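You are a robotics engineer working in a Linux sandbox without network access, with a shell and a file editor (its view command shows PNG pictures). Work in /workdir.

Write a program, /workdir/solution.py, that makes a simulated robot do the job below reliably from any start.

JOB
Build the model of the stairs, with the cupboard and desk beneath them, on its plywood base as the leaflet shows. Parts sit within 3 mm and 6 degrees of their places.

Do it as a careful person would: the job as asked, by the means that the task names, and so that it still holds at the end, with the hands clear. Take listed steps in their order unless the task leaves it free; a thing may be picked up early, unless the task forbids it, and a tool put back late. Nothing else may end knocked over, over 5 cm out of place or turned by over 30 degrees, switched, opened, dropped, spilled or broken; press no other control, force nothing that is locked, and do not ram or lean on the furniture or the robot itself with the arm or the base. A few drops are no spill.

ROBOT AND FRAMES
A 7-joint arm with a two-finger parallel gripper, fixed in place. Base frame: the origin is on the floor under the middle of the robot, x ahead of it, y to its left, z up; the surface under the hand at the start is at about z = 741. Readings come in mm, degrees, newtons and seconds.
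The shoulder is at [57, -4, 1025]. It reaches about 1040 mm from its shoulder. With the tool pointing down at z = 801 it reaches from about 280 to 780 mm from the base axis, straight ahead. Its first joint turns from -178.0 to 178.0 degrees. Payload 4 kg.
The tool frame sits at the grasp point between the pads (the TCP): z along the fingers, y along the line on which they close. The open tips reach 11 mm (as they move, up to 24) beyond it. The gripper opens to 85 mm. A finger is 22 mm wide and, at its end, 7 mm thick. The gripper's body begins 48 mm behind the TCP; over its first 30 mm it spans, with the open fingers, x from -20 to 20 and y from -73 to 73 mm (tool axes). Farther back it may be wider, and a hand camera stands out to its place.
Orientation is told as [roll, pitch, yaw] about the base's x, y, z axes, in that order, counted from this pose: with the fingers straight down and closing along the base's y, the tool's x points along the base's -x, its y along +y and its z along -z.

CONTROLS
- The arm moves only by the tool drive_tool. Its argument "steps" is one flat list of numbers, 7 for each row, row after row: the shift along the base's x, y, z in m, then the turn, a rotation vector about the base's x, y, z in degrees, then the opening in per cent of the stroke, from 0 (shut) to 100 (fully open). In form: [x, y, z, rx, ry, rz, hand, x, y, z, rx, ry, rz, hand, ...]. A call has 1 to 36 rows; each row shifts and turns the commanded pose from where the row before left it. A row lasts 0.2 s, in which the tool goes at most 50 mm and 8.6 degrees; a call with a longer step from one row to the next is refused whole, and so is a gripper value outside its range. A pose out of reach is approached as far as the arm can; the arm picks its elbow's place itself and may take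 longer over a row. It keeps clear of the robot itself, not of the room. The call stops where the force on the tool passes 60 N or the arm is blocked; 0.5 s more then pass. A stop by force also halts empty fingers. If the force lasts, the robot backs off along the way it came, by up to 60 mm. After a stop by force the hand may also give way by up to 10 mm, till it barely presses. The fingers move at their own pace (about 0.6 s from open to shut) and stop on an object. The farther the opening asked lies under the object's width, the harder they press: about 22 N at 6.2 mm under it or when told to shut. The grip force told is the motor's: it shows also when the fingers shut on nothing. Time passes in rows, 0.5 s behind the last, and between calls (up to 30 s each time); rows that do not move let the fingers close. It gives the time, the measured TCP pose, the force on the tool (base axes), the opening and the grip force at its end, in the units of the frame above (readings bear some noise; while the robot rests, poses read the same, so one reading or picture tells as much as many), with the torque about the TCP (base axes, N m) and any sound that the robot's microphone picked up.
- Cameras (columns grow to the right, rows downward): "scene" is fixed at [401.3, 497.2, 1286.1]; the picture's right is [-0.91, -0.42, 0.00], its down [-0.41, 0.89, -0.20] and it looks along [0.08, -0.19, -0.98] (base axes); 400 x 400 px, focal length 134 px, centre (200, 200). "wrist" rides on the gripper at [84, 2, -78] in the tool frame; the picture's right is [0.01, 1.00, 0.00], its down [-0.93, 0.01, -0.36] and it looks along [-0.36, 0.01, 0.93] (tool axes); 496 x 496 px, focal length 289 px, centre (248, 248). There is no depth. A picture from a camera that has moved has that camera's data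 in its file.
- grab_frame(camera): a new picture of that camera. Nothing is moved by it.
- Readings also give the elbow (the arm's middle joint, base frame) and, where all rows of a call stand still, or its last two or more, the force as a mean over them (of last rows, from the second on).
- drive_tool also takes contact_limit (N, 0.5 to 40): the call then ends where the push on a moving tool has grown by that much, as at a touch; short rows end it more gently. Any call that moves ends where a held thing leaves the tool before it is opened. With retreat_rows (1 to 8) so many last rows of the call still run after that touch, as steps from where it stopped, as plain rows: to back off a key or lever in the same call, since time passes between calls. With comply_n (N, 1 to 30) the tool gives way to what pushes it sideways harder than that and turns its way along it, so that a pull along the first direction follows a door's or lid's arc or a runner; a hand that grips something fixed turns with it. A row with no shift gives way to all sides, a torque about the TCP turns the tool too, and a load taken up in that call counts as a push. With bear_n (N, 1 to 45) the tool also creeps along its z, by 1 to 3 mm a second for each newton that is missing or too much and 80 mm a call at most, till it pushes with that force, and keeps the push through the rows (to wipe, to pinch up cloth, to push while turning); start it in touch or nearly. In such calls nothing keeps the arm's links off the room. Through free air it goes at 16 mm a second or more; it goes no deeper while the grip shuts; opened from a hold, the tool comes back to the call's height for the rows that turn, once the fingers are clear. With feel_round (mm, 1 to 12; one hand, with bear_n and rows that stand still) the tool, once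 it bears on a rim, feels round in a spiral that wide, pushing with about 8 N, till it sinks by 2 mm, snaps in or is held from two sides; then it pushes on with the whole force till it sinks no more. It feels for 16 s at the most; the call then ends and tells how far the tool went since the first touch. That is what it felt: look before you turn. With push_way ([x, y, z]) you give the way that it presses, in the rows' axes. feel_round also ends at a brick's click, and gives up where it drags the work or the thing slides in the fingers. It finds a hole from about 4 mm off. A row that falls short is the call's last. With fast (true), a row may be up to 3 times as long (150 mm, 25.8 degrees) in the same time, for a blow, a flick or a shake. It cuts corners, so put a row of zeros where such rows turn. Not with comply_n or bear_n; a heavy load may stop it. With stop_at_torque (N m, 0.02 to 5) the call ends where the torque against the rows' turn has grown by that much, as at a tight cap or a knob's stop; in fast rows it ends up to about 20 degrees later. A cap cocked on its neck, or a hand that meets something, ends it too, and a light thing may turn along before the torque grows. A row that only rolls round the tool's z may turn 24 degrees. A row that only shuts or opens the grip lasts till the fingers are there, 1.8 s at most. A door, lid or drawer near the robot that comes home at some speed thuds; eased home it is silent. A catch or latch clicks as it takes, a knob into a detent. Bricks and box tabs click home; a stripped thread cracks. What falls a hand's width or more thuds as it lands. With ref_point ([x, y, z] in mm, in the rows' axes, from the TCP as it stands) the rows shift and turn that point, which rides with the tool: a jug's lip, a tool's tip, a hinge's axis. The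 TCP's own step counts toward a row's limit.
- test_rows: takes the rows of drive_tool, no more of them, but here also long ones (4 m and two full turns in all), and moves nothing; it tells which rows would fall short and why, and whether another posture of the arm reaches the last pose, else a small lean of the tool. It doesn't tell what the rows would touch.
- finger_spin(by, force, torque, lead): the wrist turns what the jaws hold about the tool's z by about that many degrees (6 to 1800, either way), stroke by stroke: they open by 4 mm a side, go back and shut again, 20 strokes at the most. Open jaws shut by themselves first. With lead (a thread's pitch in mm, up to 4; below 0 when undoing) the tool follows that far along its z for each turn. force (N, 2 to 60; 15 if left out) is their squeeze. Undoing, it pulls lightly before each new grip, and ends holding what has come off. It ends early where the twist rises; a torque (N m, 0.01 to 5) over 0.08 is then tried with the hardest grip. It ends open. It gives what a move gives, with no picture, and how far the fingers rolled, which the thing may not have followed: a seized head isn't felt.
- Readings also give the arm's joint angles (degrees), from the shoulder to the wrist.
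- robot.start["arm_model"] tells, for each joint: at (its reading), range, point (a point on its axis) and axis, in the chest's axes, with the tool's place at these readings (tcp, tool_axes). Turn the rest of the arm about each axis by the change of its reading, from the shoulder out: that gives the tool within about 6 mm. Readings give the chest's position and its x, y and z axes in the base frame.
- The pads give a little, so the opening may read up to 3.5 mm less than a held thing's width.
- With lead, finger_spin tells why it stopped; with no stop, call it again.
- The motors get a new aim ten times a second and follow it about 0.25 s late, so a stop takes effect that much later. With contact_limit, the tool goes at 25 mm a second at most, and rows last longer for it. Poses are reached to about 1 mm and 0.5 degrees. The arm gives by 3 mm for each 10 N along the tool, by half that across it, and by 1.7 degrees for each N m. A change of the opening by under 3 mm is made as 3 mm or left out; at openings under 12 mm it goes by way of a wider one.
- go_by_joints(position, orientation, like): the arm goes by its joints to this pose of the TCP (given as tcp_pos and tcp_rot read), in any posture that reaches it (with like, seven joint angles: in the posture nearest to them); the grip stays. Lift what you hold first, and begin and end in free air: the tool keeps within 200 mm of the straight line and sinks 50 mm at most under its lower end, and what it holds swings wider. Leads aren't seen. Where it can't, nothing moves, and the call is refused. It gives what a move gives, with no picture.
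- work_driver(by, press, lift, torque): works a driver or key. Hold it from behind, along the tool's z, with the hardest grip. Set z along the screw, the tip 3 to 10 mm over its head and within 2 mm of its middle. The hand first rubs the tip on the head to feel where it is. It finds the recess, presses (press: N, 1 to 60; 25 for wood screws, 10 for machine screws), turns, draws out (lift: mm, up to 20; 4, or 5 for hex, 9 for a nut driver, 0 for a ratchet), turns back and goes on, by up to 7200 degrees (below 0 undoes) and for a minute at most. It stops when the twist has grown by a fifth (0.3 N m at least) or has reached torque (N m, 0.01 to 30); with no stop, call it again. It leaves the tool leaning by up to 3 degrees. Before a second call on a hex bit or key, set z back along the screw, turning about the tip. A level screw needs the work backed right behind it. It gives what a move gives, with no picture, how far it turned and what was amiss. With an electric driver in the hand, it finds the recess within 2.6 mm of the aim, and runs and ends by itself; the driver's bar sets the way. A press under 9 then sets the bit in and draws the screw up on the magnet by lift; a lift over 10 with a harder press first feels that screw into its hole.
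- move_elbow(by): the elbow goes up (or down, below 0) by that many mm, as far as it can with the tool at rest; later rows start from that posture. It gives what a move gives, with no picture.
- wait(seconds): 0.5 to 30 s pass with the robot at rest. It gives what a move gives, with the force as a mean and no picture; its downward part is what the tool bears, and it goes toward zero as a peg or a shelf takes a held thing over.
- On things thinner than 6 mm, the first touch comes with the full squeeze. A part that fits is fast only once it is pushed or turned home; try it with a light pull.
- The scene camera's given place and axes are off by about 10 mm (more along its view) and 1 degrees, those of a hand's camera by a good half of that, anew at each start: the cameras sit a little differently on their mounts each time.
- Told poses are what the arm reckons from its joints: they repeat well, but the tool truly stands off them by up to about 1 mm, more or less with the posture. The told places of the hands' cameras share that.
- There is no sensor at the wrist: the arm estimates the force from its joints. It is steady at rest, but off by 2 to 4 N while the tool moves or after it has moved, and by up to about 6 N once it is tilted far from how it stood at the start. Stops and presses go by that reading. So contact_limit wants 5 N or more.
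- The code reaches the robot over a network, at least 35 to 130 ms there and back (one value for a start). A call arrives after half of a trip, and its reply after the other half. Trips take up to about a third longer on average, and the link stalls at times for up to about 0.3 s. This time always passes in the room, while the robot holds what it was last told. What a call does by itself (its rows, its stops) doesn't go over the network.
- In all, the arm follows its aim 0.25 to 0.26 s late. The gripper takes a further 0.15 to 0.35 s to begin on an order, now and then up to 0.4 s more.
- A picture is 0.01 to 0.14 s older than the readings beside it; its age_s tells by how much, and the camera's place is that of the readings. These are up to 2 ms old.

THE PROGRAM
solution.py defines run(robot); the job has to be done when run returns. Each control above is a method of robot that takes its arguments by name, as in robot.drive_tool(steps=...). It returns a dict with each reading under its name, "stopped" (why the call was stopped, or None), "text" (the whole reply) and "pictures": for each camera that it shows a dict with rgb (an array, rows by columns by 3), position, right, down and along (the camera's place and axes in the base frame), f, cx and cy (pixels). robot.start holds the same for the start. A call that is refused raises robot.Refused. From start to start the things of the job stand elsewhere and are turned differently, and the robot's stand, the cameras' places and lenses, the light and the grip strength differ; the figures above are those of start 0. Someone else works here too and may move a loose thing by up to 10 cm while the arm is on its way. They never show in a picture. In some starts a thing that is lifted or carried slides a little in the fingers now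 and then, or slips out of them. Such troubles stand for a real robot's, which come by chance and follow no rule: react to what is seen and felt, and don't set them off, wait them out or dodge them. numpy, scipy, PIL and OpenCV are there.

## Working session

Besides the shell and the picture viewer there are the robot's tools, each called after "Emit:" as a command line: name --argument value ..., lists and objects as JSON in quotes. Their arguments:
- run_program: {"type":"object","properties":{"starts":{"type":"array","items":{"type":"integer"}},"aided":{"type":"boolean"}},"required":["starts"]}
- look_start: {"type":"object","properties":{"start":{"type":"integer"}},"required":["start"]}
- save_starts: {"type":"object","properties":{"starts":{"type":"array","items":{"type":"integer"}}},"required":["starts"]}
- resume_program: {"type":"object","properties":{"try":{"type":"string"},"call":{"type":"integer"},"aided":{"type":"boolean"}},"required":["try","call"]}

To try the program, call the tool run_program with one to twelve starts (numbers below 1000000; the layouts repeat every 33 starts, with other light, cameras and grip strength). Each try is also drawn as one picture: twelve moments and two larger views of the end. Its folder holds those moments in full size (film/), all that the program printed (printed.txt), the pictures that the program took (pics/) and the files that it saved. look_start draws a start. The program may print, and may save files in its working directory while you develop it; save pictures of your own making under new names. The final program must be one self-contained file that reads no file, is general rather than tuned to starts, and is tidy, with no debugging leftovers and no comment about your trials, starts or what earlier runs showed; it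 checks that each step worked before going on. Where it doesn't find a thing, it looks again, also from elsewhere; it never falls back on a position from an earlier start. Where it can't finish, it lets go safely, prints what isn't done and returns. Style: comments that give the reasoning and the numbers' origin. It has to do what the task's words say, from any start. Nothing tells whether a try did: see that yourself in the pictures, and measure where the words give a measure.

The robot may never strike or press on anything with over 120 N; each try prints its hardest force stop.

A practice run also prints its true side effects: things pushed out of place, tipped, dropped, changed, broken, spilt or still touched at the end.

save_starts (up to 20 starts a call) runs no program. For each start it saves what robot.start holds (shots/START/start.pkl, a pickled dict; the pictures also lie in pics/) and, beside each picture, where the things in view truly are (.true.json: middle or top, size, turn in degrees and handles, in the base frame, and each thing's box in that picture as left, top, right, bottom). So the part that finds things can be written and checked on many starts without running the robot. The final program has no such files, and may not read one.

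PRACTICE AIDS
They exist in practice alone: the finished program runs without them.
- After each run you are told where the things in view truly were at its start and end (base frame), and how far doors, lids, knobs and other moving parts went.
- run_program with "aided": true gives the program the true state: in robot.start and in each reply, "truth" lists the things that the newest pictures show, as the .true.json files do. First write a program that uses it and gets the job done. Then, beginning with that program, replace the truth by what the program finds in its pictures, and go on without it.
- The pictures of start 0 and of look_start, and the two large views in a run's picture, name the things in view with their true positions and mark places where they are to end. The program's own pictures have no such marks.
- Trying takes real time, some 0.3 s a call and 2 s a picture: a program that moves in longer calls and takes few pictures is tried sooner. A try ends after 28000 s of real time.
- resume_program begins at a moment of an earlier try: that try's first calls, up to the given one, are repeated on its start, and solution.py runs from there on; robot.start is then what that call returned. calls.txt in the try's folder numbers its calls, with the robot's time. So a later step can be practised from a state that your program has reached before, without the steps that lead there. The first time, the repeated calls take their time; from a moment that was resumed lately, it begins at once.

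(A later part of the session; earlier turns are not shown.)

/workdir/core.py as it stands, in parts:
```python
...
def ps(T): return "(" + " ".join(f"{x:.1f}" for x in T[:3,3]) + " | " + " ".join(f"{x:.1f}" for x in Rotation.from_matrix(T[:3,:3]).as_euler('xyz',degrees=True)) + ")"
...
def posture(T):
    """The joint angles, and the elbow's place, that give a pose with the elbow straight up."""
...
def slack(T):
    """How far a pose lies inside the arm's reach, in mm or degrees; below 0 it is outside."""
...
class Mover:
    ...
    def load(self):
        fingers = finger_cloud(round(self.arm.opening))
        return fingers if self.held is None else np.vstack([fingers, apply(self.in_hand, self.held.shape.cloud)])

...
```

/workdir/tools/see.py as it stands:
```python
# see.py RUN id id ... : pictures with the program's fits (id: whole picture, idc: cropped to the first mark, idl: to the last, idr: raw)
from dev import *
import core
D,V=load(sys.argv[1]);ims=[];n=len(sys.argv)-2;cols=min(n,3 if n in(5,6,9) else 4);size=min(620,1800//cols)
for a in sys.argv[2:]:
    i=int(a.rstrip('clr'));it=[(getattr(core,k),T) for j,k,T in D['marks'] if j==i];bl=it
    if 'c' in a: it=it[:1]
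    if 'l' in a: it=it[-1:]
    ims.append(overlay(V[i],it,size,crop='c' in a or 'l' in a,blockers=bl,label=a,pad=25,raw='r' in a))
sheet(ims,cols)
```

```bash
cd /workdir; for s in 18 19 39; do grep -n "checkpoint 18 " -A60 runs/021_start$s/notes.txt | grep -v REVIEW | cut -c1-230 | tail -42 | head -36; echo; done | head -80; python3 - <<'E'
import pickle
for s in (0,2):
    d=pickle.load(open(f'/workdir/shots/{s}/start.pkl','rb'));print([ (j['at'],j['range']) for j in d['arm_model']['joints']] if 'joints' in d['arm_model'] else d['arm_model'])
for s in range(20):
    d=pickle.load(open(f'/workdir/shots/{s}/start.pkl','rb'));print(s,d['tcp_pos'],d['tcp_rot'],d['joint angles'])
E
```

```text
383:== checkpoint 18 call 518 t 1018.90 real 1207
384-stopover 12.74 (301.0 -40.0 -1.2 | -40.9 26.2 -20.9)
385-pick handrail 12.74 0.75 1.41 10.58 26 16 (5.4 -19.9 3.5 | -99.5 -31.8 17.7)
386- remeasure 155 0.51 (-8.4 -180.6 -1.2 | -90.8 -0.1 -21.1)
387- remeasure 156 0.60 (-8.8 -180.2 -0.6 | -91.2 -0.5 -21.0)
388- at (0.6 -0.6 0.3 | -0.2 -0.1 0.2) [0.2 0.6 2.3]
389- shut 9.90 (0.6 -0.7 0.4 | -0.1 -0.1 0.1) [0.  0.6 2.2] 60.10 6.43
390- held 157 0.56 65 (-0.0 0.2 -0.0 | 0.2 -0.1 0.3) 9.90 
391- way [  -9 -180   23] [278 -88  50] [301 -40  29]
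392-  [530] move_elbow 
393- way [301 -40  29] [301 -40  29]
394- held 158 0.60 65 (-0.1 0.0 -0.2 | 0.3 0.0 0.3) 9.90 
395- down (0.2 -0.6 0.2 | -0.0 -0.3 0.1) [-1.5 -0.6 -0.2] True
396-pick handrail 2.20 0.00 1.50 0.70 28 28 (0.0 0.0 13.9 | 180.0 0.0 180.0)
397-  [538] move_elbow 
398- remeasure 159 0.24 (301.5 -37.4 -3.2 | 0.2 32.9 0.3)
399- better 0.51 (300.8 -49.1 -3.4 | -0.6 32.8 -0.2)
400-TROUBLE the handrail lies a little otherwise than it seemed to
401-== checkpoint 18t2 call 540 t 1082.20 real 1272
402-pick handrail 2.19 0.00 1.49 0.70 28 28 (0.0 0.0 13.9 | 180.0 0.0 180.0)
403- remeasure 160 0.51 (300.9 -49.4 -3.9 | -0.9 32.9 -0.5)
404- remeasure 161 0.55 (301.1 -48.4 -3.0 | -1.2 32.9 -0.7)
405- at (-0.4 0.1 -0.3 | -0.2 0.1 -0.1) [ 1.6 -0.4  4.5]
406- shut 12.20 (-0.1 0.6 -0.5 | -0.0 0.1 0.1) [2.  1.7 4. ] 39.80 8.43
407- held 162 0.70 84 (-0.3 -0.2 -0.1 | -0.3 0.2 -0.0) 12.20 
408- way [301 -49  21] [ 186 -117   60] [ 109 -149   59] [  -4 -145  139] [ -3 -75 219] [ -2 -40 204]
409- held 163 0.63 84 (-0.0 -0.2 0.2 | -0.1 -0.1 0.1) 12.20 
410- sight 163 0.64 536 (-0.0 0.1 -0.1 | -0.0 -0.0 -0.0)
411- hover (0.0 0.1 12.8 | 0.2 0.1 0.0) [0.1 1.  0.9]
412- held 164 0.66 84 (-0.1 -0.2 0.3 | -0.1 -0.0 0.0) 12.20 
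413- sight 164 0.61 562 (-0.0 0.2 0.1 | -0.0 -0.0 -0.0)
414- hover (0.2 -0.1 12.3 | 0.3 0.2 0.0) [0.1 1.1 0.8]
415- down (0.0 0.3 0.4 | -0.1 -0.1 0.0) [0.5 1.5 0.9] True
416- sight 165 0.61 670 (-0.0 0.4 -0.1 | -0.0 -0.0 -0.1)
417-INSPECT handrail 0.58 (0.3 0.4 -0.1 | -0.1 0.0 0.2) 
418-== checkpoint 19 call 560 t 1114.50 real 1312

360-pick handrail 7.01 0.00 0.88 6.14 26 16 (0.0 -17.9 0.0 | -90.0 -33.0 0.0)
361- remeasure 136 0.70 (-17.6 -181.5 -3.6 | -94.0 1.6 -50.2)
362- remeasure 137 0.74 (-17.6 -181.0 -3.5 | -93.5 1.6 -50.1)
363- at (0.0 -0.1 1.0 | -0.1 0.1 0.3) [-1.1  1.1 -0.3]
364- shut 9.90 (0.2 0.0 1.1 | 0.2 -0.3 -0.2) [-0.9  0.7 -1. ] 49.80 6.24
365- held 138 0.69 42 (-0.3 0.3 -0.3 | 0.1 0.2 -0.2) 9.90 
366- way [ -18 -181   21] [  86 -124   62] [208 -98  64] [280 -60  47] [301 -10  29]
367-  [468] move_elbow 
368- way [301 -10  29] [301 -10  29]
369- held 139 0.78 42 (-0.2 -0.0 -0.3 | 0.1 0.1 -0.2) 9.90 
370- down (0.3 -1.2 -0.2 | 0.1 -0.1 0.1) [-0.8  0.1  0.5] True
371-pick handrail 3.74 1.50 1.04 1.20 28 28 (-12.4 0.0 16.1 | 180.0 30.0 180.0)
372- remeasure 140 0.13 (299.5 -7.9 -2.6 | 0.1 33.0 0.6)
373- better 0.62 (300.2 -19.2 -3.3 | -0.1 33.0 0.5)
374-TROUBLE the handrail lies a little otherwise than it seemed to
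375-== checkpoint 18t2 call 477 t 961.50 real 1153
376-pick handrail 3.61 1.50 0.91 1.20 28 28 (-12.4 0.0 16.1 | 180.0 30.0 180.0)
377- remeasure 141 0.62 (300.0 -19.4 -3.4 | -0.2 32.8 0.5)
378- remeasure 142 0.79 (301.0 -19.4 -3.3 | -0.2 33.3 0.4)
379- at (0.7 0.3 -0.3 | 0.1 0.1 0.1) [-2.1 -0.3  0. ]
380- shut 12.10 (0.7 0.2 -0.2 | 0.1 0.1 0.1) [-2.  -0.3  0.1] 36.70 8.24
381- held 143 0.71 57 (-0.3 -0.1 -0.1 | 0.0 0.5 -0.1) 12.10 
382- way [301 -20  21] [ 232 -130   41] [ 157 -136   62] [  43 -143   84] [  0 -75 205] [ -2 -40 204]
383-  [489] move_elbow out of reach, approached as far as the arm can: row 1
384- held 144 0.69 57 (0.5 -0.1 0.4 | 0.0 0.1 -0.2) 12.10 
385- sight 144 0.71 619 (0.7 -1.9 -0.1 | -0.1 0.0 -0.1)
386- hover (-0.7 -0.0 13.5 | 0.0 -0.3 0.3) [-1.3  0.8  1. ]
387- held 145 0.66 57 (0.3 -0.1 0.2 | 0.0 0.2 -0.1) 12.10 
388- sight 145 0.73 592 (0.8 -1.7 0.0 | -0.1 0.0 -0.1)
389- hover (0.1 0.4 13.6 | 0.1 -0.1 0.2) [-1.8  1.1 -0.4]
390- down (-0.5 0.3 -1.5 | 0.1 0.5 0.2) [-1.8  0.9 -0.2] True
391- sight 146 0.76 611 (0.9 -1.7 -0.4 | -0.1 0.0 -0.0)
392-INSPECT handrail 0.74 (0.9 0.1 -0.1 | -0.1 0.7 0.1) 
393-== checkpoint 19 call 498 t 993.40 real 1196
394-  [501] move_elbow out of reach, approached as far as the arm can: row 1
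395-  [504] drive_tool out of reach, approached as far as the arm can: row 6 (row 6: the arm would meet the robot's body; short by 16.0 mm and 4.0 degrees)

368- way [ -15 -160   24] [ 172 -109   46] [279 -59  30] [301 -10  29]
369-  [461] move_elbow 
370- way [301 -10  29] [301 -10  29]
371- held 136 0.70 95 (0.3 0.6 -0.0 | 0.3 -0.5 0.2) 9.90 TRUE [-0.8 -0.   1.6] foot -89.3 tilt 45
372- down (0.4 -0.4 0.7 | 0.4 -0.2 0.2) [ 0.9 -1.5 -1.3] True
373-pick handrail 3.61 1.50 0.92 1.19 28 28 (-12.4 0.0 16.1 | 180.0 30.0 180.0)
{'at': [-34.25, 25.9, -64.1, 92.82, 23.89, 76.48, 146.73], 'range': [[-175.0, 175.0], [-126.0, 126.0], [-175.0, 175.0], [2.0, 145.0], [-175.0, 175.0], [-117.0, 117.0], [-175.0, 175.0]], 'point': [[60.0, 0.0, -128.4], [57.0, -4.4, 0.0], [129.3, -61.4, 189.3], [202.6, -107.9, 381.0], [369.2, 8.6, 334.6], [455.1, 65.3, 309.7], [455.0, 65.2, 142.2]], 'axis': [[0.0, 0.0, 1.0], [0.5628, 0.8266, 0.0], [-0.361, 0.2458, -0.8996], [-0.4231, 0.8165, 0.3929], [-0.8123, -0.5339, 0.2348], [-0.5495, 0.8355, -0.0009], [0.0003, 0.0013, 1.0]], 'slides': [False, False, False, False, False, False, False], 'tcp': [454.9, 65.0, 0.2], 'tool_axes': [[-1.0, -0.001, 0.0003], [-0.001, 1.0, -0.0013], [-0.0003, -0.0013, -1.0]]}
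{'at': [18.89, 18.7, -19.77, 79.77, 6.32, 82.56, 141.46], 'range': [[-175.0, 175.0], [-126.0, 126.0], [-175.0, 175.0], [2.0, 145.0], [-175.0, 175.0], [-117.0, 117.0], [-175.0, 175.0]], 'point': [[60.0, 0.0, -128.4], [61.7, -5.1, 0.0], [127.6, 10.7, 199.3], [187.5, 37.6, 399.2], [345.4, 171.3, 373.1], [427.5, 236.8, 359.5], [427.6, 236.9, 192.1]], 'axis': [[0.0, 0.0, 1.0], [-0.3237, 0.9461, 0.0], [-0.3033, -0.1038, -0.9472], [-0.6078, 0.7866, 0.1084], [-0.7761, -0.6174, 0.1286], [-0.6226, 0.7825, -0.0007], [-0.0012, 0.0, 1.0]], 'slides': [False, False, False, False, False, False, False], 'tcp': [427.8, 236.9, 50.0], 'tool_axes': [[-1.0, 0.0005, -0.0012], [0.0005, 1.0, 0.0], [0.0012, 0.0, -1.0]]}
0 [454.8, 64.6, 1024.8] [-0.1, 0.0, 0.0] [-34.2, 25.9, -64.1, 92.8, 23.9, 76.5, 146.7]
1 [347.1, -397.4, 1000.3] [0.0, -0.1, 0.0] [-53.5, 26.6, 1.3, 80.2, -0.7, 73.1, -125.1]
2 [427.7, 236.9, 1074.9] [0.0, -0.1, 0.0] [18.9, 18.7, -19.8, 79.8, 6.3, 82.6, 141.5]
3 [281.4, 334.3, 1085.7] [0.1, 0.0, -0.1] [52.4, 12.4, -4.9, 85.2, 1.0, 82.5, 122.6]
4 [512.4, -181.6, 1004.7] [-0.1, 0.0, 0.1] [2.6, 29.2, 40.1, 81.2, -18.8, 76.3, -141.6]
5 [456.7, 53.4, 1048.5] [-0.1, -0.1, -0.1] [-35.9, 24.3, -63.9, 89.6, 22.2, 79.9, 150.1]
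6 [440.6, 44.3, 1072.8] [0.0, -0.1, 0.0] [-43.3, 24.1, -73.2, 88.9, 23.2, 84.2, 149.2]
7 [456.9, 52.3, 1047.3] [0.0, 0.0, 0.0] [-36.1, 24.4, -63.9, 89.8, 22.2, 79.7, 150.2]
8 [458.6, 32.7, 1028.7] [0.0, 0.0, 0.0] [-39.1, 25.6, -64.2, 92.4, 23.6, 77.0, 151.7]
9 [449.7, 305.2, 1058.6] [0.0, -0.1, 0.0] [34.9, 25.9, -5.1, 70.8, 2.3, 83.4, 140.3]
10 [277.8, 423.0, 1026.5] [0.0, 0.0, -0.1] [63.0, 23.8, 0.7, 79.8, -0.3, 76.4, 117.6]
11 [321.6, 329.0, 1013.5] [0.0, 0.0, 0.0] [49.9, 17.1, -1.9, 92.2, 0.6, 70.7, 128.0]
12 [437.7, 141.2, 1035.6] [0.0, 0.0, -0.1] [-21.4, 24.3, -60.9, 90.9, 21.7, 77.6, 137.8]
13 [473.8, -267.3, 1024.9] [0.0, -0.1, 0.1] [-14.7, 27.5, 30.1, 77.2, -13.7, 78.8, -135.4]
14 [186.0, 383.4, 982.0] [0.0, 0.0, 0.0] [70.5, 16.7, -1.4, 99.0, 0.4, 64.3, 108.0]
15 [494.0, -24.5, 1084.1] [0.0, -0.1, 0.0] [129.8, -45.4, 82.2, 81.0, 46.2, 101.8, 141.2]
16 [420.6, 185.8, 1076.6] [0.0, 0.0, -0.1] [2.6, 15.9, -32.8, 85.0, 8.6, 81.7, 144.2]
17 [435.6, 20.7, 1088.5] [0.0, -0.1, -0.1] [-50.3, 28.5, -84.3, 87.4, 28.4, 89.5, 146.5]
18 [335.5, 314.2, 991.9] [0.0, 0.0, 0.0] [48.1, 17.9, -0.6, 95.3, 0.2, 66.8, 131.2]
19 [522.7, 147.7, 987.3] [0.1, -0.1, -0.1] [-10.1, 34.3, -47.4, 81.6, 25.4, 75.0, 141.1]
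```

```bash
cd /workdir/tools; cat > t25.py <<'E'
from dev import *
for run,ids,cks in (('021_start16',(132,),('18t2','18t3','18t4')),('021_start19',(146,),('19','18t3')),('021_start18',(165,),('19','18t3'))):
    D,V=load(run)
    for i in ids: T=V[i].tool;print(run,i,ps(T),np.round(posture(T)[0]),slack(T))
    for c in cks: T=D['check'][c]['aim'];print(run,c,ps(T),np.round(posture(T)[0]),slack(T))
E
python3 t25.py; cd ..; for s in 18 19 39; do grep -n "checkpoint 19 " -A14 runs/021_start$s/notes.txt | grep -v REVIEW | cut -c1-200 | head -12; done
```

```text
021_start16 132 (579.2 165.7 805.2 | 123.1 -0.5 128.0) [   1.   51.    0.  131. -143.   59.  -89.] 6.662435260024353
021_start16 18t2 (624.7 223.1 921.6 | 178.6 12.3 41.9) [24. 57.  0. 38.  5. 96. 18.] 17.009310386129727
021_start16 18t3 (609.3 217.3 972.6 | 179.7 2.9 52.6) [22. 44.  0. 54.  2. 84. 30.] 29.0888115593568
021_start16 18t4 (604.1 218.4 1001.2 | 179.1 2.0 52.1) [23. 42.  0. 54.  2. 86. 29.] 26.942594717036727
021_start19 146 (453.3 441.3 982.1 | -179.7 30.0 134.4) [63. 48.  0. 52. 28. 90. 69.] 22.725553082865304
021_start19 19 (453.2 442.0 981.8 | -180.0 29.8 134.2) [63. 48.  0. 52. 28. 90. 69.] 23.045548079408192
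021_start19 18t3 (377.8 417.7 945.3 | 176.2 32.6 -166.8) [ 66.  22.   0. 109.  46.  33.  92.] 17.683629293669853
021_start18 165 (232.1 460.5 992.0 | -179.7 0.1 138.4) [70. 27.  0. 81.  0. 72. 69.] 40.6868058700604
021_start18 19 (232.0 460.9 992.1 | -179.7 0.1 138.4) [70. 28.  0. 80. -0. 72. 69.] 40.600616836983846
021_start18 18t3 (182.7 488.6 975.3 | 177.5 9.9 152.3) [82. 30.  0. 80. 11. 71. 67.] 42.01164931055064
418:== checkpoint 19 call 560 t 1114.50 real 1312
419-  [562] drive_tool out of reach, approached as far as the arm can: row 4 (row 4: the arm would meet the robot's body; short by 15.0 mm and 4.0 degrees)
420-  [563] drive_tool out of reach, approached as far as the arm can: row 1 (row 1: the arm would meet the robot's body; short by 18.0 mm and 5.0 degrees)
421-  [564] drive_tool out of reach, approached as far as the arm can: row 1 (row 1: the arm would meet the robot's body; short by 18.0 mm and 5.0 degrees)
422-TROUBLE the arm does not get to its place
423-== checkpoint 18t3 call 564 t 1118.50 real 1314
424-== checkpoint end call 566 t 1120.40 real 1315
393:== checkpoint 19 call 498 t 993.40 real 1196
394-  [501] move_elbow out of reach, approached as far as the arm can: row 1
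395-  [504] drive_tool out of reach, approached as far as the arm can: row 6 (row 6: the arm would meet the robot's body; short by 16.0 mm and 4.0 degrees)
396-  [505] drive_tool out of reach, approached as far as the arm can: row 1 (row 1: the arm would meet the robot's body; short by 17.0 mm and 4.0 degrees)
397-  [506] drive_tool out of reach, approached as far as the arm can: row 1 (row 1: the arm would meet the robot's body; short by 17.0 mm and 4.0 degrees)
398-TROUBLE the arm does not get to its place
399-== checkpoint 18t3 call 506 t 1005.00 real 1205
400-  [507] drive_tool out of reach, approached as far as the arm can: row 1 (row 1: the arm would meet the robot's body; short by 4.0 mm and 0.0 degrees)
401-== checkpoint end call 508 t 1006.70 real 1206
397:== checkpoint 19 call 493 t 929.20 real 1127
398-  [496] move_elbow out of reach, approached as far as the arm can: row 1
399-  [499] drive_tool out of reach, approached as far as the arm can: row 2 (row 2: the arm would meet the robot's body; short by 11.0 mm and 2.0 degrees)
400-  [500] move_elbow out of reach, approached as far as the arm can: row 1
401-  [501] drive_tool out of reach, approached as far as the arm can: row 1 (row 1: the arm would meet the robot's body; short by 8.0 mm and 2.0 degrees)
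402-  [502] move_elbow out of reach, approached as far as the arm can: row 1
403-  [503] drive_tool out of reach, approached as far as the arm can: row 1 (row 1: the arm would meet the robot's body; short by 17.0 mm and 3.0 degrees)
404-  [504] move_elbow out of reach, approached as far as the arm can: row 1
405-TROUBLE the arm does not get to its place
406-== checkpoint 18t3 call 504 t 941.80 real 1135
407-  [505] drive_tool out of reach, approached as far as the arm can: row 1 (row 1: the arm would meet the robot's body; short by 10.0 mm and 0.0 degrees) / stops so far: 1 / stopped in row 1: the ar
408-  [506] drive_tool stops so far: 1
```

View /workdir/runs/021_start16/film.png

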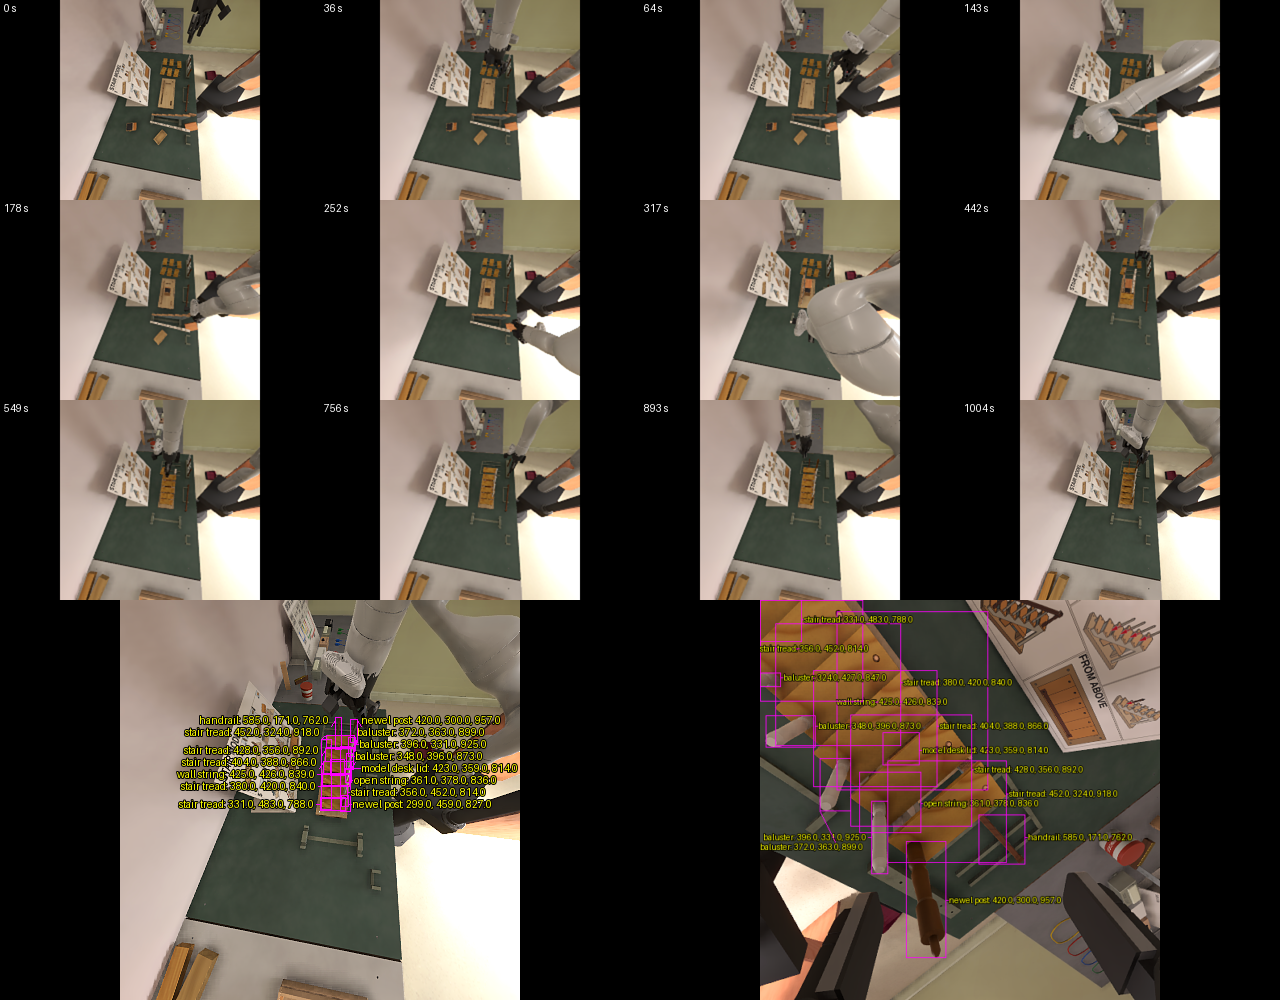

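```bash
cd /workdir; grep -v "^found\|^   next" runs/021_start38/notes.txt | head -30 | cut -c1-200; grep "^found" runs/021_start38/notes.txt | cut -c1-100 | head -5; echo; grep -n "checkpoint 12 " -A22 runs/021_start33/notes.txt | cut -c1-200; grep "^found bal" runs/021_start33/notes.txt; echo;  grep -n "checkpoint 11 " -A100 runs/021_start17/notes.txt | grep -v "stage\|hunt"| cut -c1-220 | head -40
```

```text
  [4] go_by_joints 
base 0.91 (369.7 431.4 757.8 | -0.0 0.0 -37.6)
  [10] move_elbow 
calibrated 24.80 0.92 -0.39 (368.2 426.3 761.2 | -0.0 -0.0 -37.2) (1.2 4.0 -2.4 | -0.3 0.1 -0.3)
leaflet 0.90 (81.4 124.0 -0.3 | 0.0 0.1 2.3)
== checkpoint 0 call 54 t 90.00 real 179
pick cupboard 2.72 0.75 0.88 1.08 66 66 (5.6 0.0 55.7 | 180.0 -15.0 180.0)
 remeasure 21 0.84 (-343.5 129.5 -17.9 | -0.4 0.2 -100.1)
 remeasure 22 0.36 (-343.5 129.3 -18.0 | -0.3 0.1 -100.3)
TROUBLE the cupboard is not where it was
== checkpoint 0t1 call 59 t 133.70 real 203
 stage 0.75
 hunt [23, 24, 25] 0.75 (-343.3 129.1 -0.4 | -0.1 0.2 -100.4)
 stage 0.78
 hunt [26, 27, 28] 0.78 (-343.3 129.1 -0.2 | -0.2 0.1 -100.3)
pick cupboard 2.72 0.75 0.88 1.08 66 66 (5.6 0.0 55.7 | 180.0 -15.0 180.0)
 remeasure 29 0.83 (-343.7 129.1 -17.9 | -0.5 0.2 -100.0)
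 remeasure 30 0.37 (-343.3 129.4 -18.3 | -0.4 0.1 -100.3)
TROUBLE the cupboard is not where it was
== checkpoint 0t3 call 79 t 194.40 real 270
 stage 0.76
 hunt [31, 32, 33] 0.76 (-343.2 129.3 -0.3 | -0.1 0.2 -100.4)
 stage 0.79
 hunt [34, 35, 36] 0.79 (-343.4 129.1 -0.5 | -0.2 0.1 -100.3)
pick cupboard 2.72 0.75 0.88 1.08 66 66 (5.6 0.0 55.7 | 180.0 -15.0 180.0)
 remeasure 37 0.84 (-343.6 129.2 -17.9 | -0.4 0.2 -100.1)
 remeasure 38 0.38 (-343.3 129.1 -18.3 | -0.3 0.1 -100.3)
TROUBLE the cupboard is not where it was
== checkpoint 0t5 call 99 t 253.90 real 325
 stage 0.74
found open string 0.88 (-294.9 -32.0 -0.2 | 0.0 -0.0 -89.2)
found wall string 0.72 (-215.2 -19.8 2.7 | 0.0 -0.1 -90.0)
found cupboard 0.73 (-343.2 129.4 -0.3 | -0.1 0.1 -100.4)
found desk well 0.87 (-363.6 -2.9 -0.6 | -0.0 -0.0 88.6)
found handrail 0.69 (-11.5 -156.9 17.9 | -90.1 0.0 -37.4)

244:== checkpoint 12 call 311 t 624.00 real 768
245-pick baluster 1.11 0.00 0.55 0.56 25 25 (0.0 0.0 92.9 | 180.0 0.0 180.0)
246- remeasure 94 0.66 (368.2 -180.6 -13.0 | 0.2 -0.2 -150.0)
247- remeasure 95 0.14 (368.1 -180.0 -12.6 | 0.1 -0.2 -150.0)
248-TROUBLE the baluster is not where it was
249-== checkpoint 12t1 call 317 t 635.40 real 777
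250- stage 0.49
251- stage 0.70
252- hunt [96, 97, 98] 0.70 (342.9 -14.6 12.6 | -171.6 89.9 98.9)
253- stage 0.46
254- stage 0.46
255- stage 0.46
256- hunt [99, 100, 101] 0.46 (265.4 -108.1 18.0 | 91.0 -1.5 -179.8)
257- stage 0.07
258- stage 0.43
259- stage 0.43
260- hunt [96, 97, 98, 99, 100, 101, 102, 103, 104, 105, 106, 107, 108, 109, 110, 111, 112, 113, 114, 115, 116, 117] 0.43 (368.0 -179.9 4.9 | 0.2 0.1 -0.1)
261- stage 0.66
262- hunt [118, 119, 120] 0.66 (368.1 -179.8 5.3 | -0.0 -0.0 -103.5)
263-pick baluster 1.10 0.00 0.55 0.56 25 25 (0.0 0.0 92.9 | 180.0 0.0 180.0)
264- remeasure 121 0.73 (368.2 -180.2 -12.5 | 0.1 -0.1 -148.5)
265- remeasure 122 0.18 (368.1 -180.0 -12.4 | 0.1 -0.2 -148.5)
266-TROUBLE the baluster is not where it was
found baluster 0.70 (328.0 -180.0 5.1 | 0.0 0.0 -0.0)
found baluster 0.69 (287.9 -180.0 5.0 | 0.0 0.1 0.0)
found baluster 0.66 (246.0 -180.0 5.1 | 0.0 -0.0 -0.0)
found baluster 0.58 (368.0 -180.0 4.9 | 0.0 0.0 -0.0)

253:== checkpoint 11 call 340 t 660.50 real 788
254-slide True push (1, -0.6) 4 (355.3 147.9 0.4 | 0.0 -0.1 86.2) (339.1 182.9 0.0 | -0.0 0.0 161.1) (379.4 104.7 30.1 | -144.7 30.0 -84.1)
255- remeasure 103 0.72 (355.4 148.4 -17.8 | -0.1 -0.3 86.1)
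256- slid 0.19 [ 0.3 -1.3  1.2] (-0.1 0.1 -1.1 | 0.3 -0.2 0.1) None
262-slide False DRAG (5, 0) 6 (338.2 227.6 -0.0 | 0.1 -1.4 87.5) (335.6 167.6 -0.0 | 0.0 0.0 87.5) (336.8 217.7 31.4 | -180.0 -45.0 87.5)
263- remeasure 110 0.86 (338.5 228.1 -18.2 | 0.1 -1.2 87.4)
264- slid -0.21 [1.3 1.3 3.5] (0.9 0.2 1.0 | 0.1 0.2 0.0) None
269-slide True push (1, 0.6) 4 (336.5 171.4 0.2 | 0.1 -1.1 87.3) (354.8 202.4 0.0 | -0.0 0.0 12.4) (293.3 134.1 28.9 | -135.0 0.0 -2.6)
270- remeasure 117 0.86 (336.1 171.8 -18.2 | 0.2 -0.3 87.5)
271- slid -0.57 [-1.1  0.2  2.8] (-0.2 -0.3 -0.6 | 0.2 -0.2 0.0) None
276-slide False DRAG (4, 0) 4 (365.0 250.2 -0.2 | 0.1 -0.3 79.1) (331.9 227.8 0.0 | -0.0 0.0 79.1) (360.9 245.7 35.9 | -144.7 -30.0 24.4)
277- remeasure 124 0.96 (365.2 250.3 -18.3 | -0.0 -0.3 79.0)
278- slid -1.25 [ 1.2 -1.4  3.8] (0.3 1.2 0.9 | 0.0 0.3 0.1) None
283-slide False DRAG (6, 0) 9 (332.6 228.3 0.1 | 0.1 -1.5 79.2) (383.2 153.8 0.0 | 0.0 0.0 79.2) (329.4 222.3 36.1 | -153.7 -31.3 26.8)
284- remeasure 131 0.97 (332.7 228.5 -17.9 | 0.2 -1.3 79.2)
285- slid -1.31 [-1.2  1.2  2.1] (-1.5 0.8 2.3 | 0.0 -0.1 0.0) None
290-slide True push (1, -0.6) 4 (377.4 159.9 0.2 | 0.0 -1.0 83.6) (362.8 195.6 0.0 | 0.0 0.0 158.5) (411.9 115.0 25.4 | -180.0 -45.0 83.6)
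291- remeasure 138 0.85 (377.2 160.2 -18.3 | 0.2 -0.3 83.6)
292- slid 0.41 [-1.1 -4.1  5.3] (1.6 0.5 -1.9 | -0.0 0.0 0.1) None
297-slide False push (3, 0.6) 2 (364.5 245.6 6.0 | -180.0 0.2 -94.0) (344.7 248.1 6.0 | -180.0 0.2 -110.5) (406.1 203.7 30.0 | -141.9 -13.1 -8.5)
298- remeasure 145 0.80 (364.3 246.1 -12.5 | 179.8 0.3 -93.8)
299- slid 0.31 [-0.5  0.  -0.5] (-0.3 -0.3 -0.5 | 0.1 -0.2 0.1) None
304-slide False DRAG (3, 0) 2 (364.8 245.6 0.2 | 0.0 0.2 -94.0) (344.8 247.0 0.0 | -0.0 0.0 -94.0) (353.3 238.8 33.7 | -135.0 0.0 -4.0)
305- remeasure 152 0.83 (364.2 245.9 -18.5 | -0.3 0.5 -93.9)
306- slid -1.76 [ 0.9 -2.8  3.2] (1.1 1.0 1.5 | -0.0 0.3 -0.1) None
311-slide False push (1, 0) 2 (344.6 246.8 -0.0 | -0.1 0.3 -93.8) (345.9 266.8 0.0 | -0.0 0.0 -93.8) (342.9 206.2 25.4 | -180.0 -45.0 86.2)
312- remeasure 159 0.86 (344.4 246.6 -18.3 | -0.1 0.2 -93.9)
313- slid 0.31 [-1.8 -2.   2.9] (1.0 0.3 -1.5 | 0.0 0.3 -0.2) None
318-TROUBLE the tread lies where the hand cannot take it
319-== checkpoint 11t10 call 521 t 1160.80 real 1356
324-slide False DRAG (5, 0) 9 (345.4 264.4 -0.3 | 0.1 -0.3 86.4) (339.7 174.6 0.0 | -0.0 0.0 86.4) (343.0 242.6 31.1 | -180.0 -45.0 86.4)
325- remeasure 172 0.96 (345.6 264.8 -16.9 | 0.2 -0.4 86.3)
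326- slid 0.30 [-0.1  1.1  2.5] (-0.3 -0.1 -0.3 | 0.0 0.2 0.3) None
331-== checkpoint end call 556 t 1267.10 real 1454
```

```bash
cd /workdir/tools; cat s2.py; python3 s2.py 021_start38:21 22 22c 021_start33:94 95 95c 97 118
```

```text
# s2.py RUN:id[clr] ... : like see.py, several runs
from dev import *
import core
ims=[];n=len(sys.argv)-1;cols=min(n,3 if n in(5,6,9) else 4);size=min(520,1600//cols);L=functools.cache(load)
for a in sys.argv[1:]:
    if ':' in a: run,a=a.split(':')
    D,V=L(run);i=int(a.rstrip('clr'));it=[(getattr(core,k),T) for j,k,T in D['marks'] if j==i];bl=it
    if 'c' in a: it=it[:1]
    if 'l' in a: it=it[-1:]
    ims.append(overlay(V[i],it,size,crop='c' in a or 'l' in a,blockers=bl,label=run[-7:]+' '+a,pad=45,raw='r' in a))
sheet(ims,cols)
```

View /workdir/v/a.png

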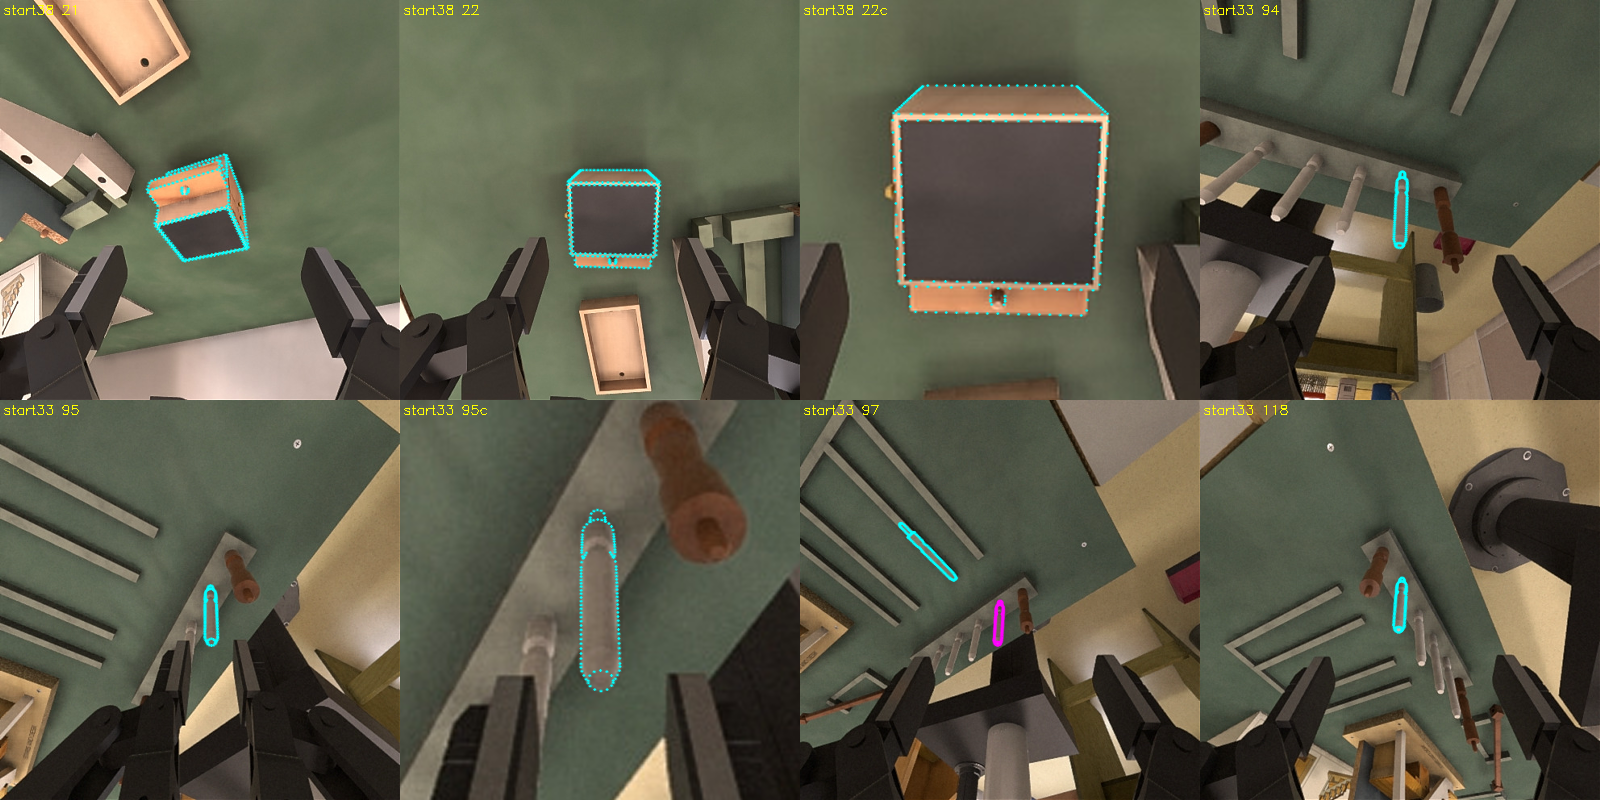

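```bash
cd /workdir/tools; cat why.py; python3 why.py 021_start17:11:11 2>&1 | tail -30; python3 top.py 021_start17 2>&1 | tail -3; cat top.py; grep -h "stopover\|better" ../runs/0{13,14,15,16,17,21}*/notes.txt | grep -A1 "stopover.*(301" | head -40
```

```text
# why.py RUN CKPT PART : why grips are rejected
from dev import *
import core
def name(s): return next((k for k,v in vars(core).items() if v is s),'rack' if s in RACKS else 'surr')
def worst(room,pts): 
    r=[(Room([o],np.eye(4)).gap(pts),name(o[0])) for o in room.obstacles]+[(room.height(pts),'table')];return min(r)
def why(b,p,T=None):
    T=p.pose if T is None else T;room=b.room([p]);out=[]
    for k,g in enumerate(p.kind.grips):
        for tw in p.kind.twins:
            tool=T@tw@g.pose
            if tool[2,2]>-0.3: continue
            sp=min(slack(tool),slack(shift(z=p.kind.entry+22)@tool),slack(tool@shift(z=-35)))
            h=room.height(apply(tool,finger_cloud(g.width)))+1.2
            f=min(room.gap(apply(tool@shift(z=-z),finger_cloud(g.width+6))) for z in(0,12,24,40))-.5;a=min(room.arm_gap(tool@shift(z=-z)) for z in(0,40))
            out.append((min(sp,h,f,a),k,sp,h,f,a,tool))
    out.sort(key=lambda o:-o[0])
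    print(p.kind.name,ps(inv(b.top)@T),'r %.0f'%norm((T[:3,3]-SHOULDER)[:2]))
    for m,k,sp,h,f,a,tool in out[:4]:
        g=p.kind.grips[k];print('  g%d w%.0f c%.1f lean %.0f reach %.0f table %.1f fing %.1f %s arm %.1f %s'%(k,g.width,g.cost,angle_between(tool[:3,2],-EZ),sp,h,f,worst(room,apply(tool,finger_cloud(g.width+6)))[1],a,worst(room,apply(tool,HAND_BODY))[1]),np.round(posture(tool)[0][4:]),'%.0f'%norm(wrist_of(tool)))
if __name__=='__main__':
    for a in sys.argv[1:]:
        r,c,k=a.split(':');b,D,V=offline(r,c);why(b,b.parts[int(k)])
tread (355.3 147.9 0.4 | 0.0 -0.1 86.2) r 837
  g294 w43 c3.9 lean 31 reach -48 table -8.7 fing -1.0 table arm -4.5 LEAFLET [ 30.  79. -90.] 763
  g295 w43 c3.9 lean 31 reach -48 table -8.7 fing -1.0 table arm -4.5 LEAFLET [30. 79. 90.] 763
  g300 w43 c3.9 lean 31 reach -48 table -8.7 fing -1.0 table arm -4.5 LEAFLET [30. 79. 90.] 763
  g301 w43 c3.9 lean 31 reach -48 table -8.7 fing -1.0 table arm -4.5 LEAFLET [ 30.  79. -90.] 763
# top.py RUN... : top-down mosaic of the overview pictures with the found parts
from dev import *
ims=[]
for run in sys.argv[1:]:
    b,D,V=offline(run,'0');V=V[9:19];k=0.82
    x,y=np.meshgrid(np.arange(-560,540,1/k),np.arange(330,-270,-1/k));P=apply(b.top,np.stack([x,y,0*x+12],-1))
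    tot=np.zeros(x.shape+(3,));cnt=np.zeros(x.shape)+1e-12
    for v in V:
        uv=v.project(P);w=sample(v.free,uv,cv2.INTER_NEAREST)*unit(v.eye-P)[...,2].clip(0)**40;tot+=w[...,None]*sample(v.rgb,uv);cnt+=w
    im=(tot/cnt[...,None]).astype(np.uint8)
    def px(p): p=apply(inv(b.top),p);return np.c_[(p[:,0]+560)*k,(330-p[:,1])*k]
    for p in b.parts:
        if p.pose is not None:
            for q in px(apply(p.pose,p.shape.outline(apply(inv(p.pose),p.pose[:3,3]+1e4*EZ+50))[0])): cv2.circle(im,tuple(int(t*8) for t in q),3,(0,255,255),-1,cv2.LINE_AA,3)
    c=px(np.array([SHOULDER]))[0]
    for r in (300,700): cv2.circle(im,tuple(int(t) for t in c),int(r*k),(255,0,0),1)
    cv2.putText(im,run,(3,14),0,.45,(255,255,0),1);ims.append(im)
sheet(ims,2)
stopover 10.53 0 (301.0 -40.0 -1.2 | -40.9 26.2 -20.9)
stopover 19.07 1 (-357.2 -80.5 -15.5 | -180.0 0.0 80.0)
--
stopover 6.64 0 (301.0 -10.0 -1.2 | -37.8 27.2 -19.5)
stopover 9.35 0 (301.0 50.0 -1.2 | -37.8 27.2 -34.5)
stopover 8.44 0 (301.0 50.0 -1.2 | 37.8 27.2 -175.5)
stopover 8.37 0 (301.0 50.0 -1.2 | -37.8 27.2 -34.5)
stopover 8.42 0 (301.0 50.0 -1.2 | 37.8 27.2 -175.5)
stopover 8.43 0 (301.0 50.0 -1.2 | 37.8 27.2 -175.5)
stopover 8.42 0 (301.0 50.0 -1.2 | 37.8 27.2 -175.5)
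stopover 6.14 0 (301.0 -10.0 -1.2 | -37.8 27.2 -19.5)
stopover 6.35 0 (301.0 -10.0 -1.2 | -37.8 27.2 -19.5)
stopover 8.61 0 (481.4 -162.1 -18.0 | 0.0 0.0 -100.0)
--
stopover 6.75 (301.0 20.0 -1.2 | -37.8 27.2 -19.5)
stopover 9.43 (-350.0 -50.0 -18.0 | 0.0 0.0 -30.0)
--
stopover 12.74 (301.0 -40.0 -1.2 | -40.9 26.2 -20.9)
 better 0.51 (300.8 -49.1 -3.4 | -0.6 32.8 -0.2)
stopover 7.01 (301.0 -10.0 -1.2 | -37.8 27.2 -19.5)
 better 0.62 (300.2 -19.2 -3.3 | -0.1 33.0 0.5)
--
stopover 6.98 (301.0 -10.0 -1.2 | -37.8 27.2 -19.5)
 better 0.56 (301.3 -20.7 -2.9 | -0.0 32.8 -1.3)
```

Emit:
save_starts --starts '[33,34,35,36,37,38,39,40,41,42,43,44,45,46,47,48,49,50,51,52]'

```text
shots/33: start.pkl, pics/000_scene.true.json, pics/000_wrist.true.json
shots/34: start.pkl, pics/000_scene.true.json, pics/000_wrist.true.json
shots/35: start.pkl, pics/000_scene.true.json, pics/000_wrist.true.json
shots/36: start.pkl, pics/000_scene.true.json, pics/000_wrist.true.json
shots/37: start.pkl, pics/000_scene.true.json, pics/000_wrist.true.json
shots/38: start.pkl, pics/000_scene.true.json, pics/000_wrist.true.json
shots/39: start.pkl, pics/000_scene.true.json, pics/000_wrist.true.json
shots/40: start.pkl, pics/000_scene.true.json, pics/000_wrist.true.json
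shots/41: start.pkl, pics/000_scene.true.json, pics/000_wrist.true.json
shots/42: start.pkl, pics/000_scene.true.json, pics/000_wrist.true.json
shots/43: start.pkl, pics/000_scene.true.json, pics/000_wrist.true.json
shots/44: start.pkl, pics/000_scene.true.json, pics/000_wrist.true.json
shots/45: start.pkl, pics/000_scene.true.json, pics/000_wrist.true.json
shots/46: start.pkl, pics/000_scene.true.json, pics/000_wrist.true.json
shots/47: start.pkl, pics/000_scene.true.json, pics/000_wrist.true.json
shots/48: start.pkl, pics/000_scene.true.json, pics/000_wrist.true.json
shots/49: start.pkl, pics/000_scene.true.json, pics/000_wrist.true.json
shots/50: start.pkl, pics/000_scene.true.json, pics/000_wrist.true.json
shots/51: start.pkl, pics/000_scene.true.json, pics/000_wrist.true.json
shots/52: start.pkl, pics/000_scene.true.json, pics/000_wrist.true.json
```

```bash
cd /workdir; python3 - <<'E'
import pickle
for s in list(range(33,53)):
    d=pickle.load(open(f'/workdir/shots/{s}/start.pkl','rb'));e=pickle.load(open(f'/workdir/shots/{s-33}/start.pkl','rb'));print(s,d['tcp_pos'],d['joint angles'],'|',e['tcp_pos'])
E
cat runs/021_start35/calls.txt; cat runs/021_start35/printed.txt | head; ls runs/021_start35; ls runs | tr '\n' ' '
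```

```text
33 [527.3, 161.6, 989.5] [-4.6, 33.4, -40.5, 79.4, 21.7, 75.0, 143.3] | [454.8, 64.6, 1024.8]
34 [371.6, -295.0, 1072.1] [-41.7, 16.2, 2.7, 82.4, -0.8, 81.4, -135.6] | [347.1, -397.4, 1000.3]
35 [9.0, 459.7, 1038.9] [95.7, 21.7, -0.6, 80.6, 0.2, 77.7, 83.7] | [427.7, 236.9, 1074.9]
36 [459.2, -26.3, 1020.1] [122.5, -43.2, 85.8, 96.7, 43.1, 88.0, 139.8] | [281.4, 334.3, 1085.7]
37 [543.0, -27.2, 1002.6] [23.6, 29.5, 43.8, 82.4, -20.5, 76.1, -158.6] | [512.4, -181.6, 1004.7]
38 [409.0, 157.0, 993.7] [-10.3, 18.8, -45.2, 100.2, 14.4, 67.0, 141.0] | [456.7, 53.4, 1048.5]
39 [286.3, 360.1, 1080.7] [57.1, 15.6, -0.9, 81.6, 0.3, 82.6, 122.1] | [440.6, 44.3, 1072.8]
40 [347.7, 301.3, 1003.5] [44.8, 17.1, -1.8, 94.2, 0.6, 68.6, 133.3] | [456.9, 52.3, 1047.3]
41 [463.4, -284.2, 1072.1] [-18.1, 26.4, 29.3, 69.8, -12.6, 86.8, -134.5] | [458.6, 32.7, 1028.7]
42 [459.7, -30.6, 1081.9] [123.1, -43.2, 78.9, 87.5, 42.9, 99.3, 140.3] | [449.7, 305.2, 1058.6]
43 [251.9, 384.9, 1005.3] [63.3, 18.7, -0.1, 91.5, 0.1, 69.8, 116.6] | [277.8, 423.0, 1026.5]
44 [331.9, 344.6, 1002.7] [50.4, 20.0, -1.6, 90.1, 0.5, 69.8, 127.9] | [321.6, 329.0, 1013.5]
45 [331.6, -317.9, 996.5] [-49.4, 17.6, 0.4, 94.8, -0.3, 67.6, -130.1] | [437.7, 141.2, 1035.6]
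46 [447.3, 105.3, 1071.1] [-29.2, 24.6, -66.4, 85.9, 22.4, 84.2, 142.6] | [473.8, -267.3, 1024.9]
47 [458.3, 39.0, 1079.4] [-43.2, 39.1, -92.1, 84.8, 39.3, 95.3, 134.7] | [186.0, 383.4, 982.0]
48 [104.1, 427.0, 986.5] [82.3, 19.6, -2.2, 93.9, 0.8, 66.5, 95.3] | [494.0, -24.5, 1084.1]
49 [513.8, 28.4, 996.8] [-30.1, 32.2, -55.1, 86.6, 27.1, 75.2, 152.1] | [420.6, 185.8, 1076.6]
50 [495.7, -65.2, 1001.1] [23.0, 24.0, 46.4, 91.3, -18.1, 72.5, -153.6] | [435.6, 20.7, 1088.5]
51 [-58.3, 371.7, 1093.5] [78.1, 14.0, -38.3, 84.9, 8.7, 84.1, 63.5] | [335.5, 314.2, 991.9]
52 [448.3, -53.8, 1037.5] [-137.6, -40.6, -84.0, 92.4, -40.3, 92.1, -126.3] | [522.7, 147.7, 987.3]
1 0.1 s grab_frame
2 0.2 s grab_frame
3 5.8 s drive_tool
Stopped: it found no way there; nothing moved.
                         ^^^^^^^^
  File "solution.py", line 1186, in top
    return self.base @ shift(z=-BASE_THICK)
           ~~~~~~~~~~^~~~~~~~~~~~~~~~~~~~~~
ValueError: matmul: Input operand 0 does not have enough dimensions (has 0, gufunc core with signature (n?,k),(k,m?)->(n?,m?) requires 1)

calls.txt
film
film.png
log.pkl
notes.txt
printed.txt
solution.py
003_start0 004_start1 005_start1 006_start0 006_start15 007_start2 008_start2 009_start2 010_start0 010_start1 010_start12 010_start6 011_start1 011_start12 011_start3 011_start4 011_start5 011_start6 012_start3 012_start4 012_start7 012_start9 013_start10 013_start7 013_start8 013_start9 014_start8 015_start0 015_start10 015_start11 015_start13 015_start14 015_start15 015_start2 015_start8 016_start14 017_start10 017_start16 017_start17 017_start18 017_start19 017_start2 018_start18 019_start19 020_start0 021_start16 021_start17 021_start18 021_start19 021_start33 021_start35 021_start38 021_start39 
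```

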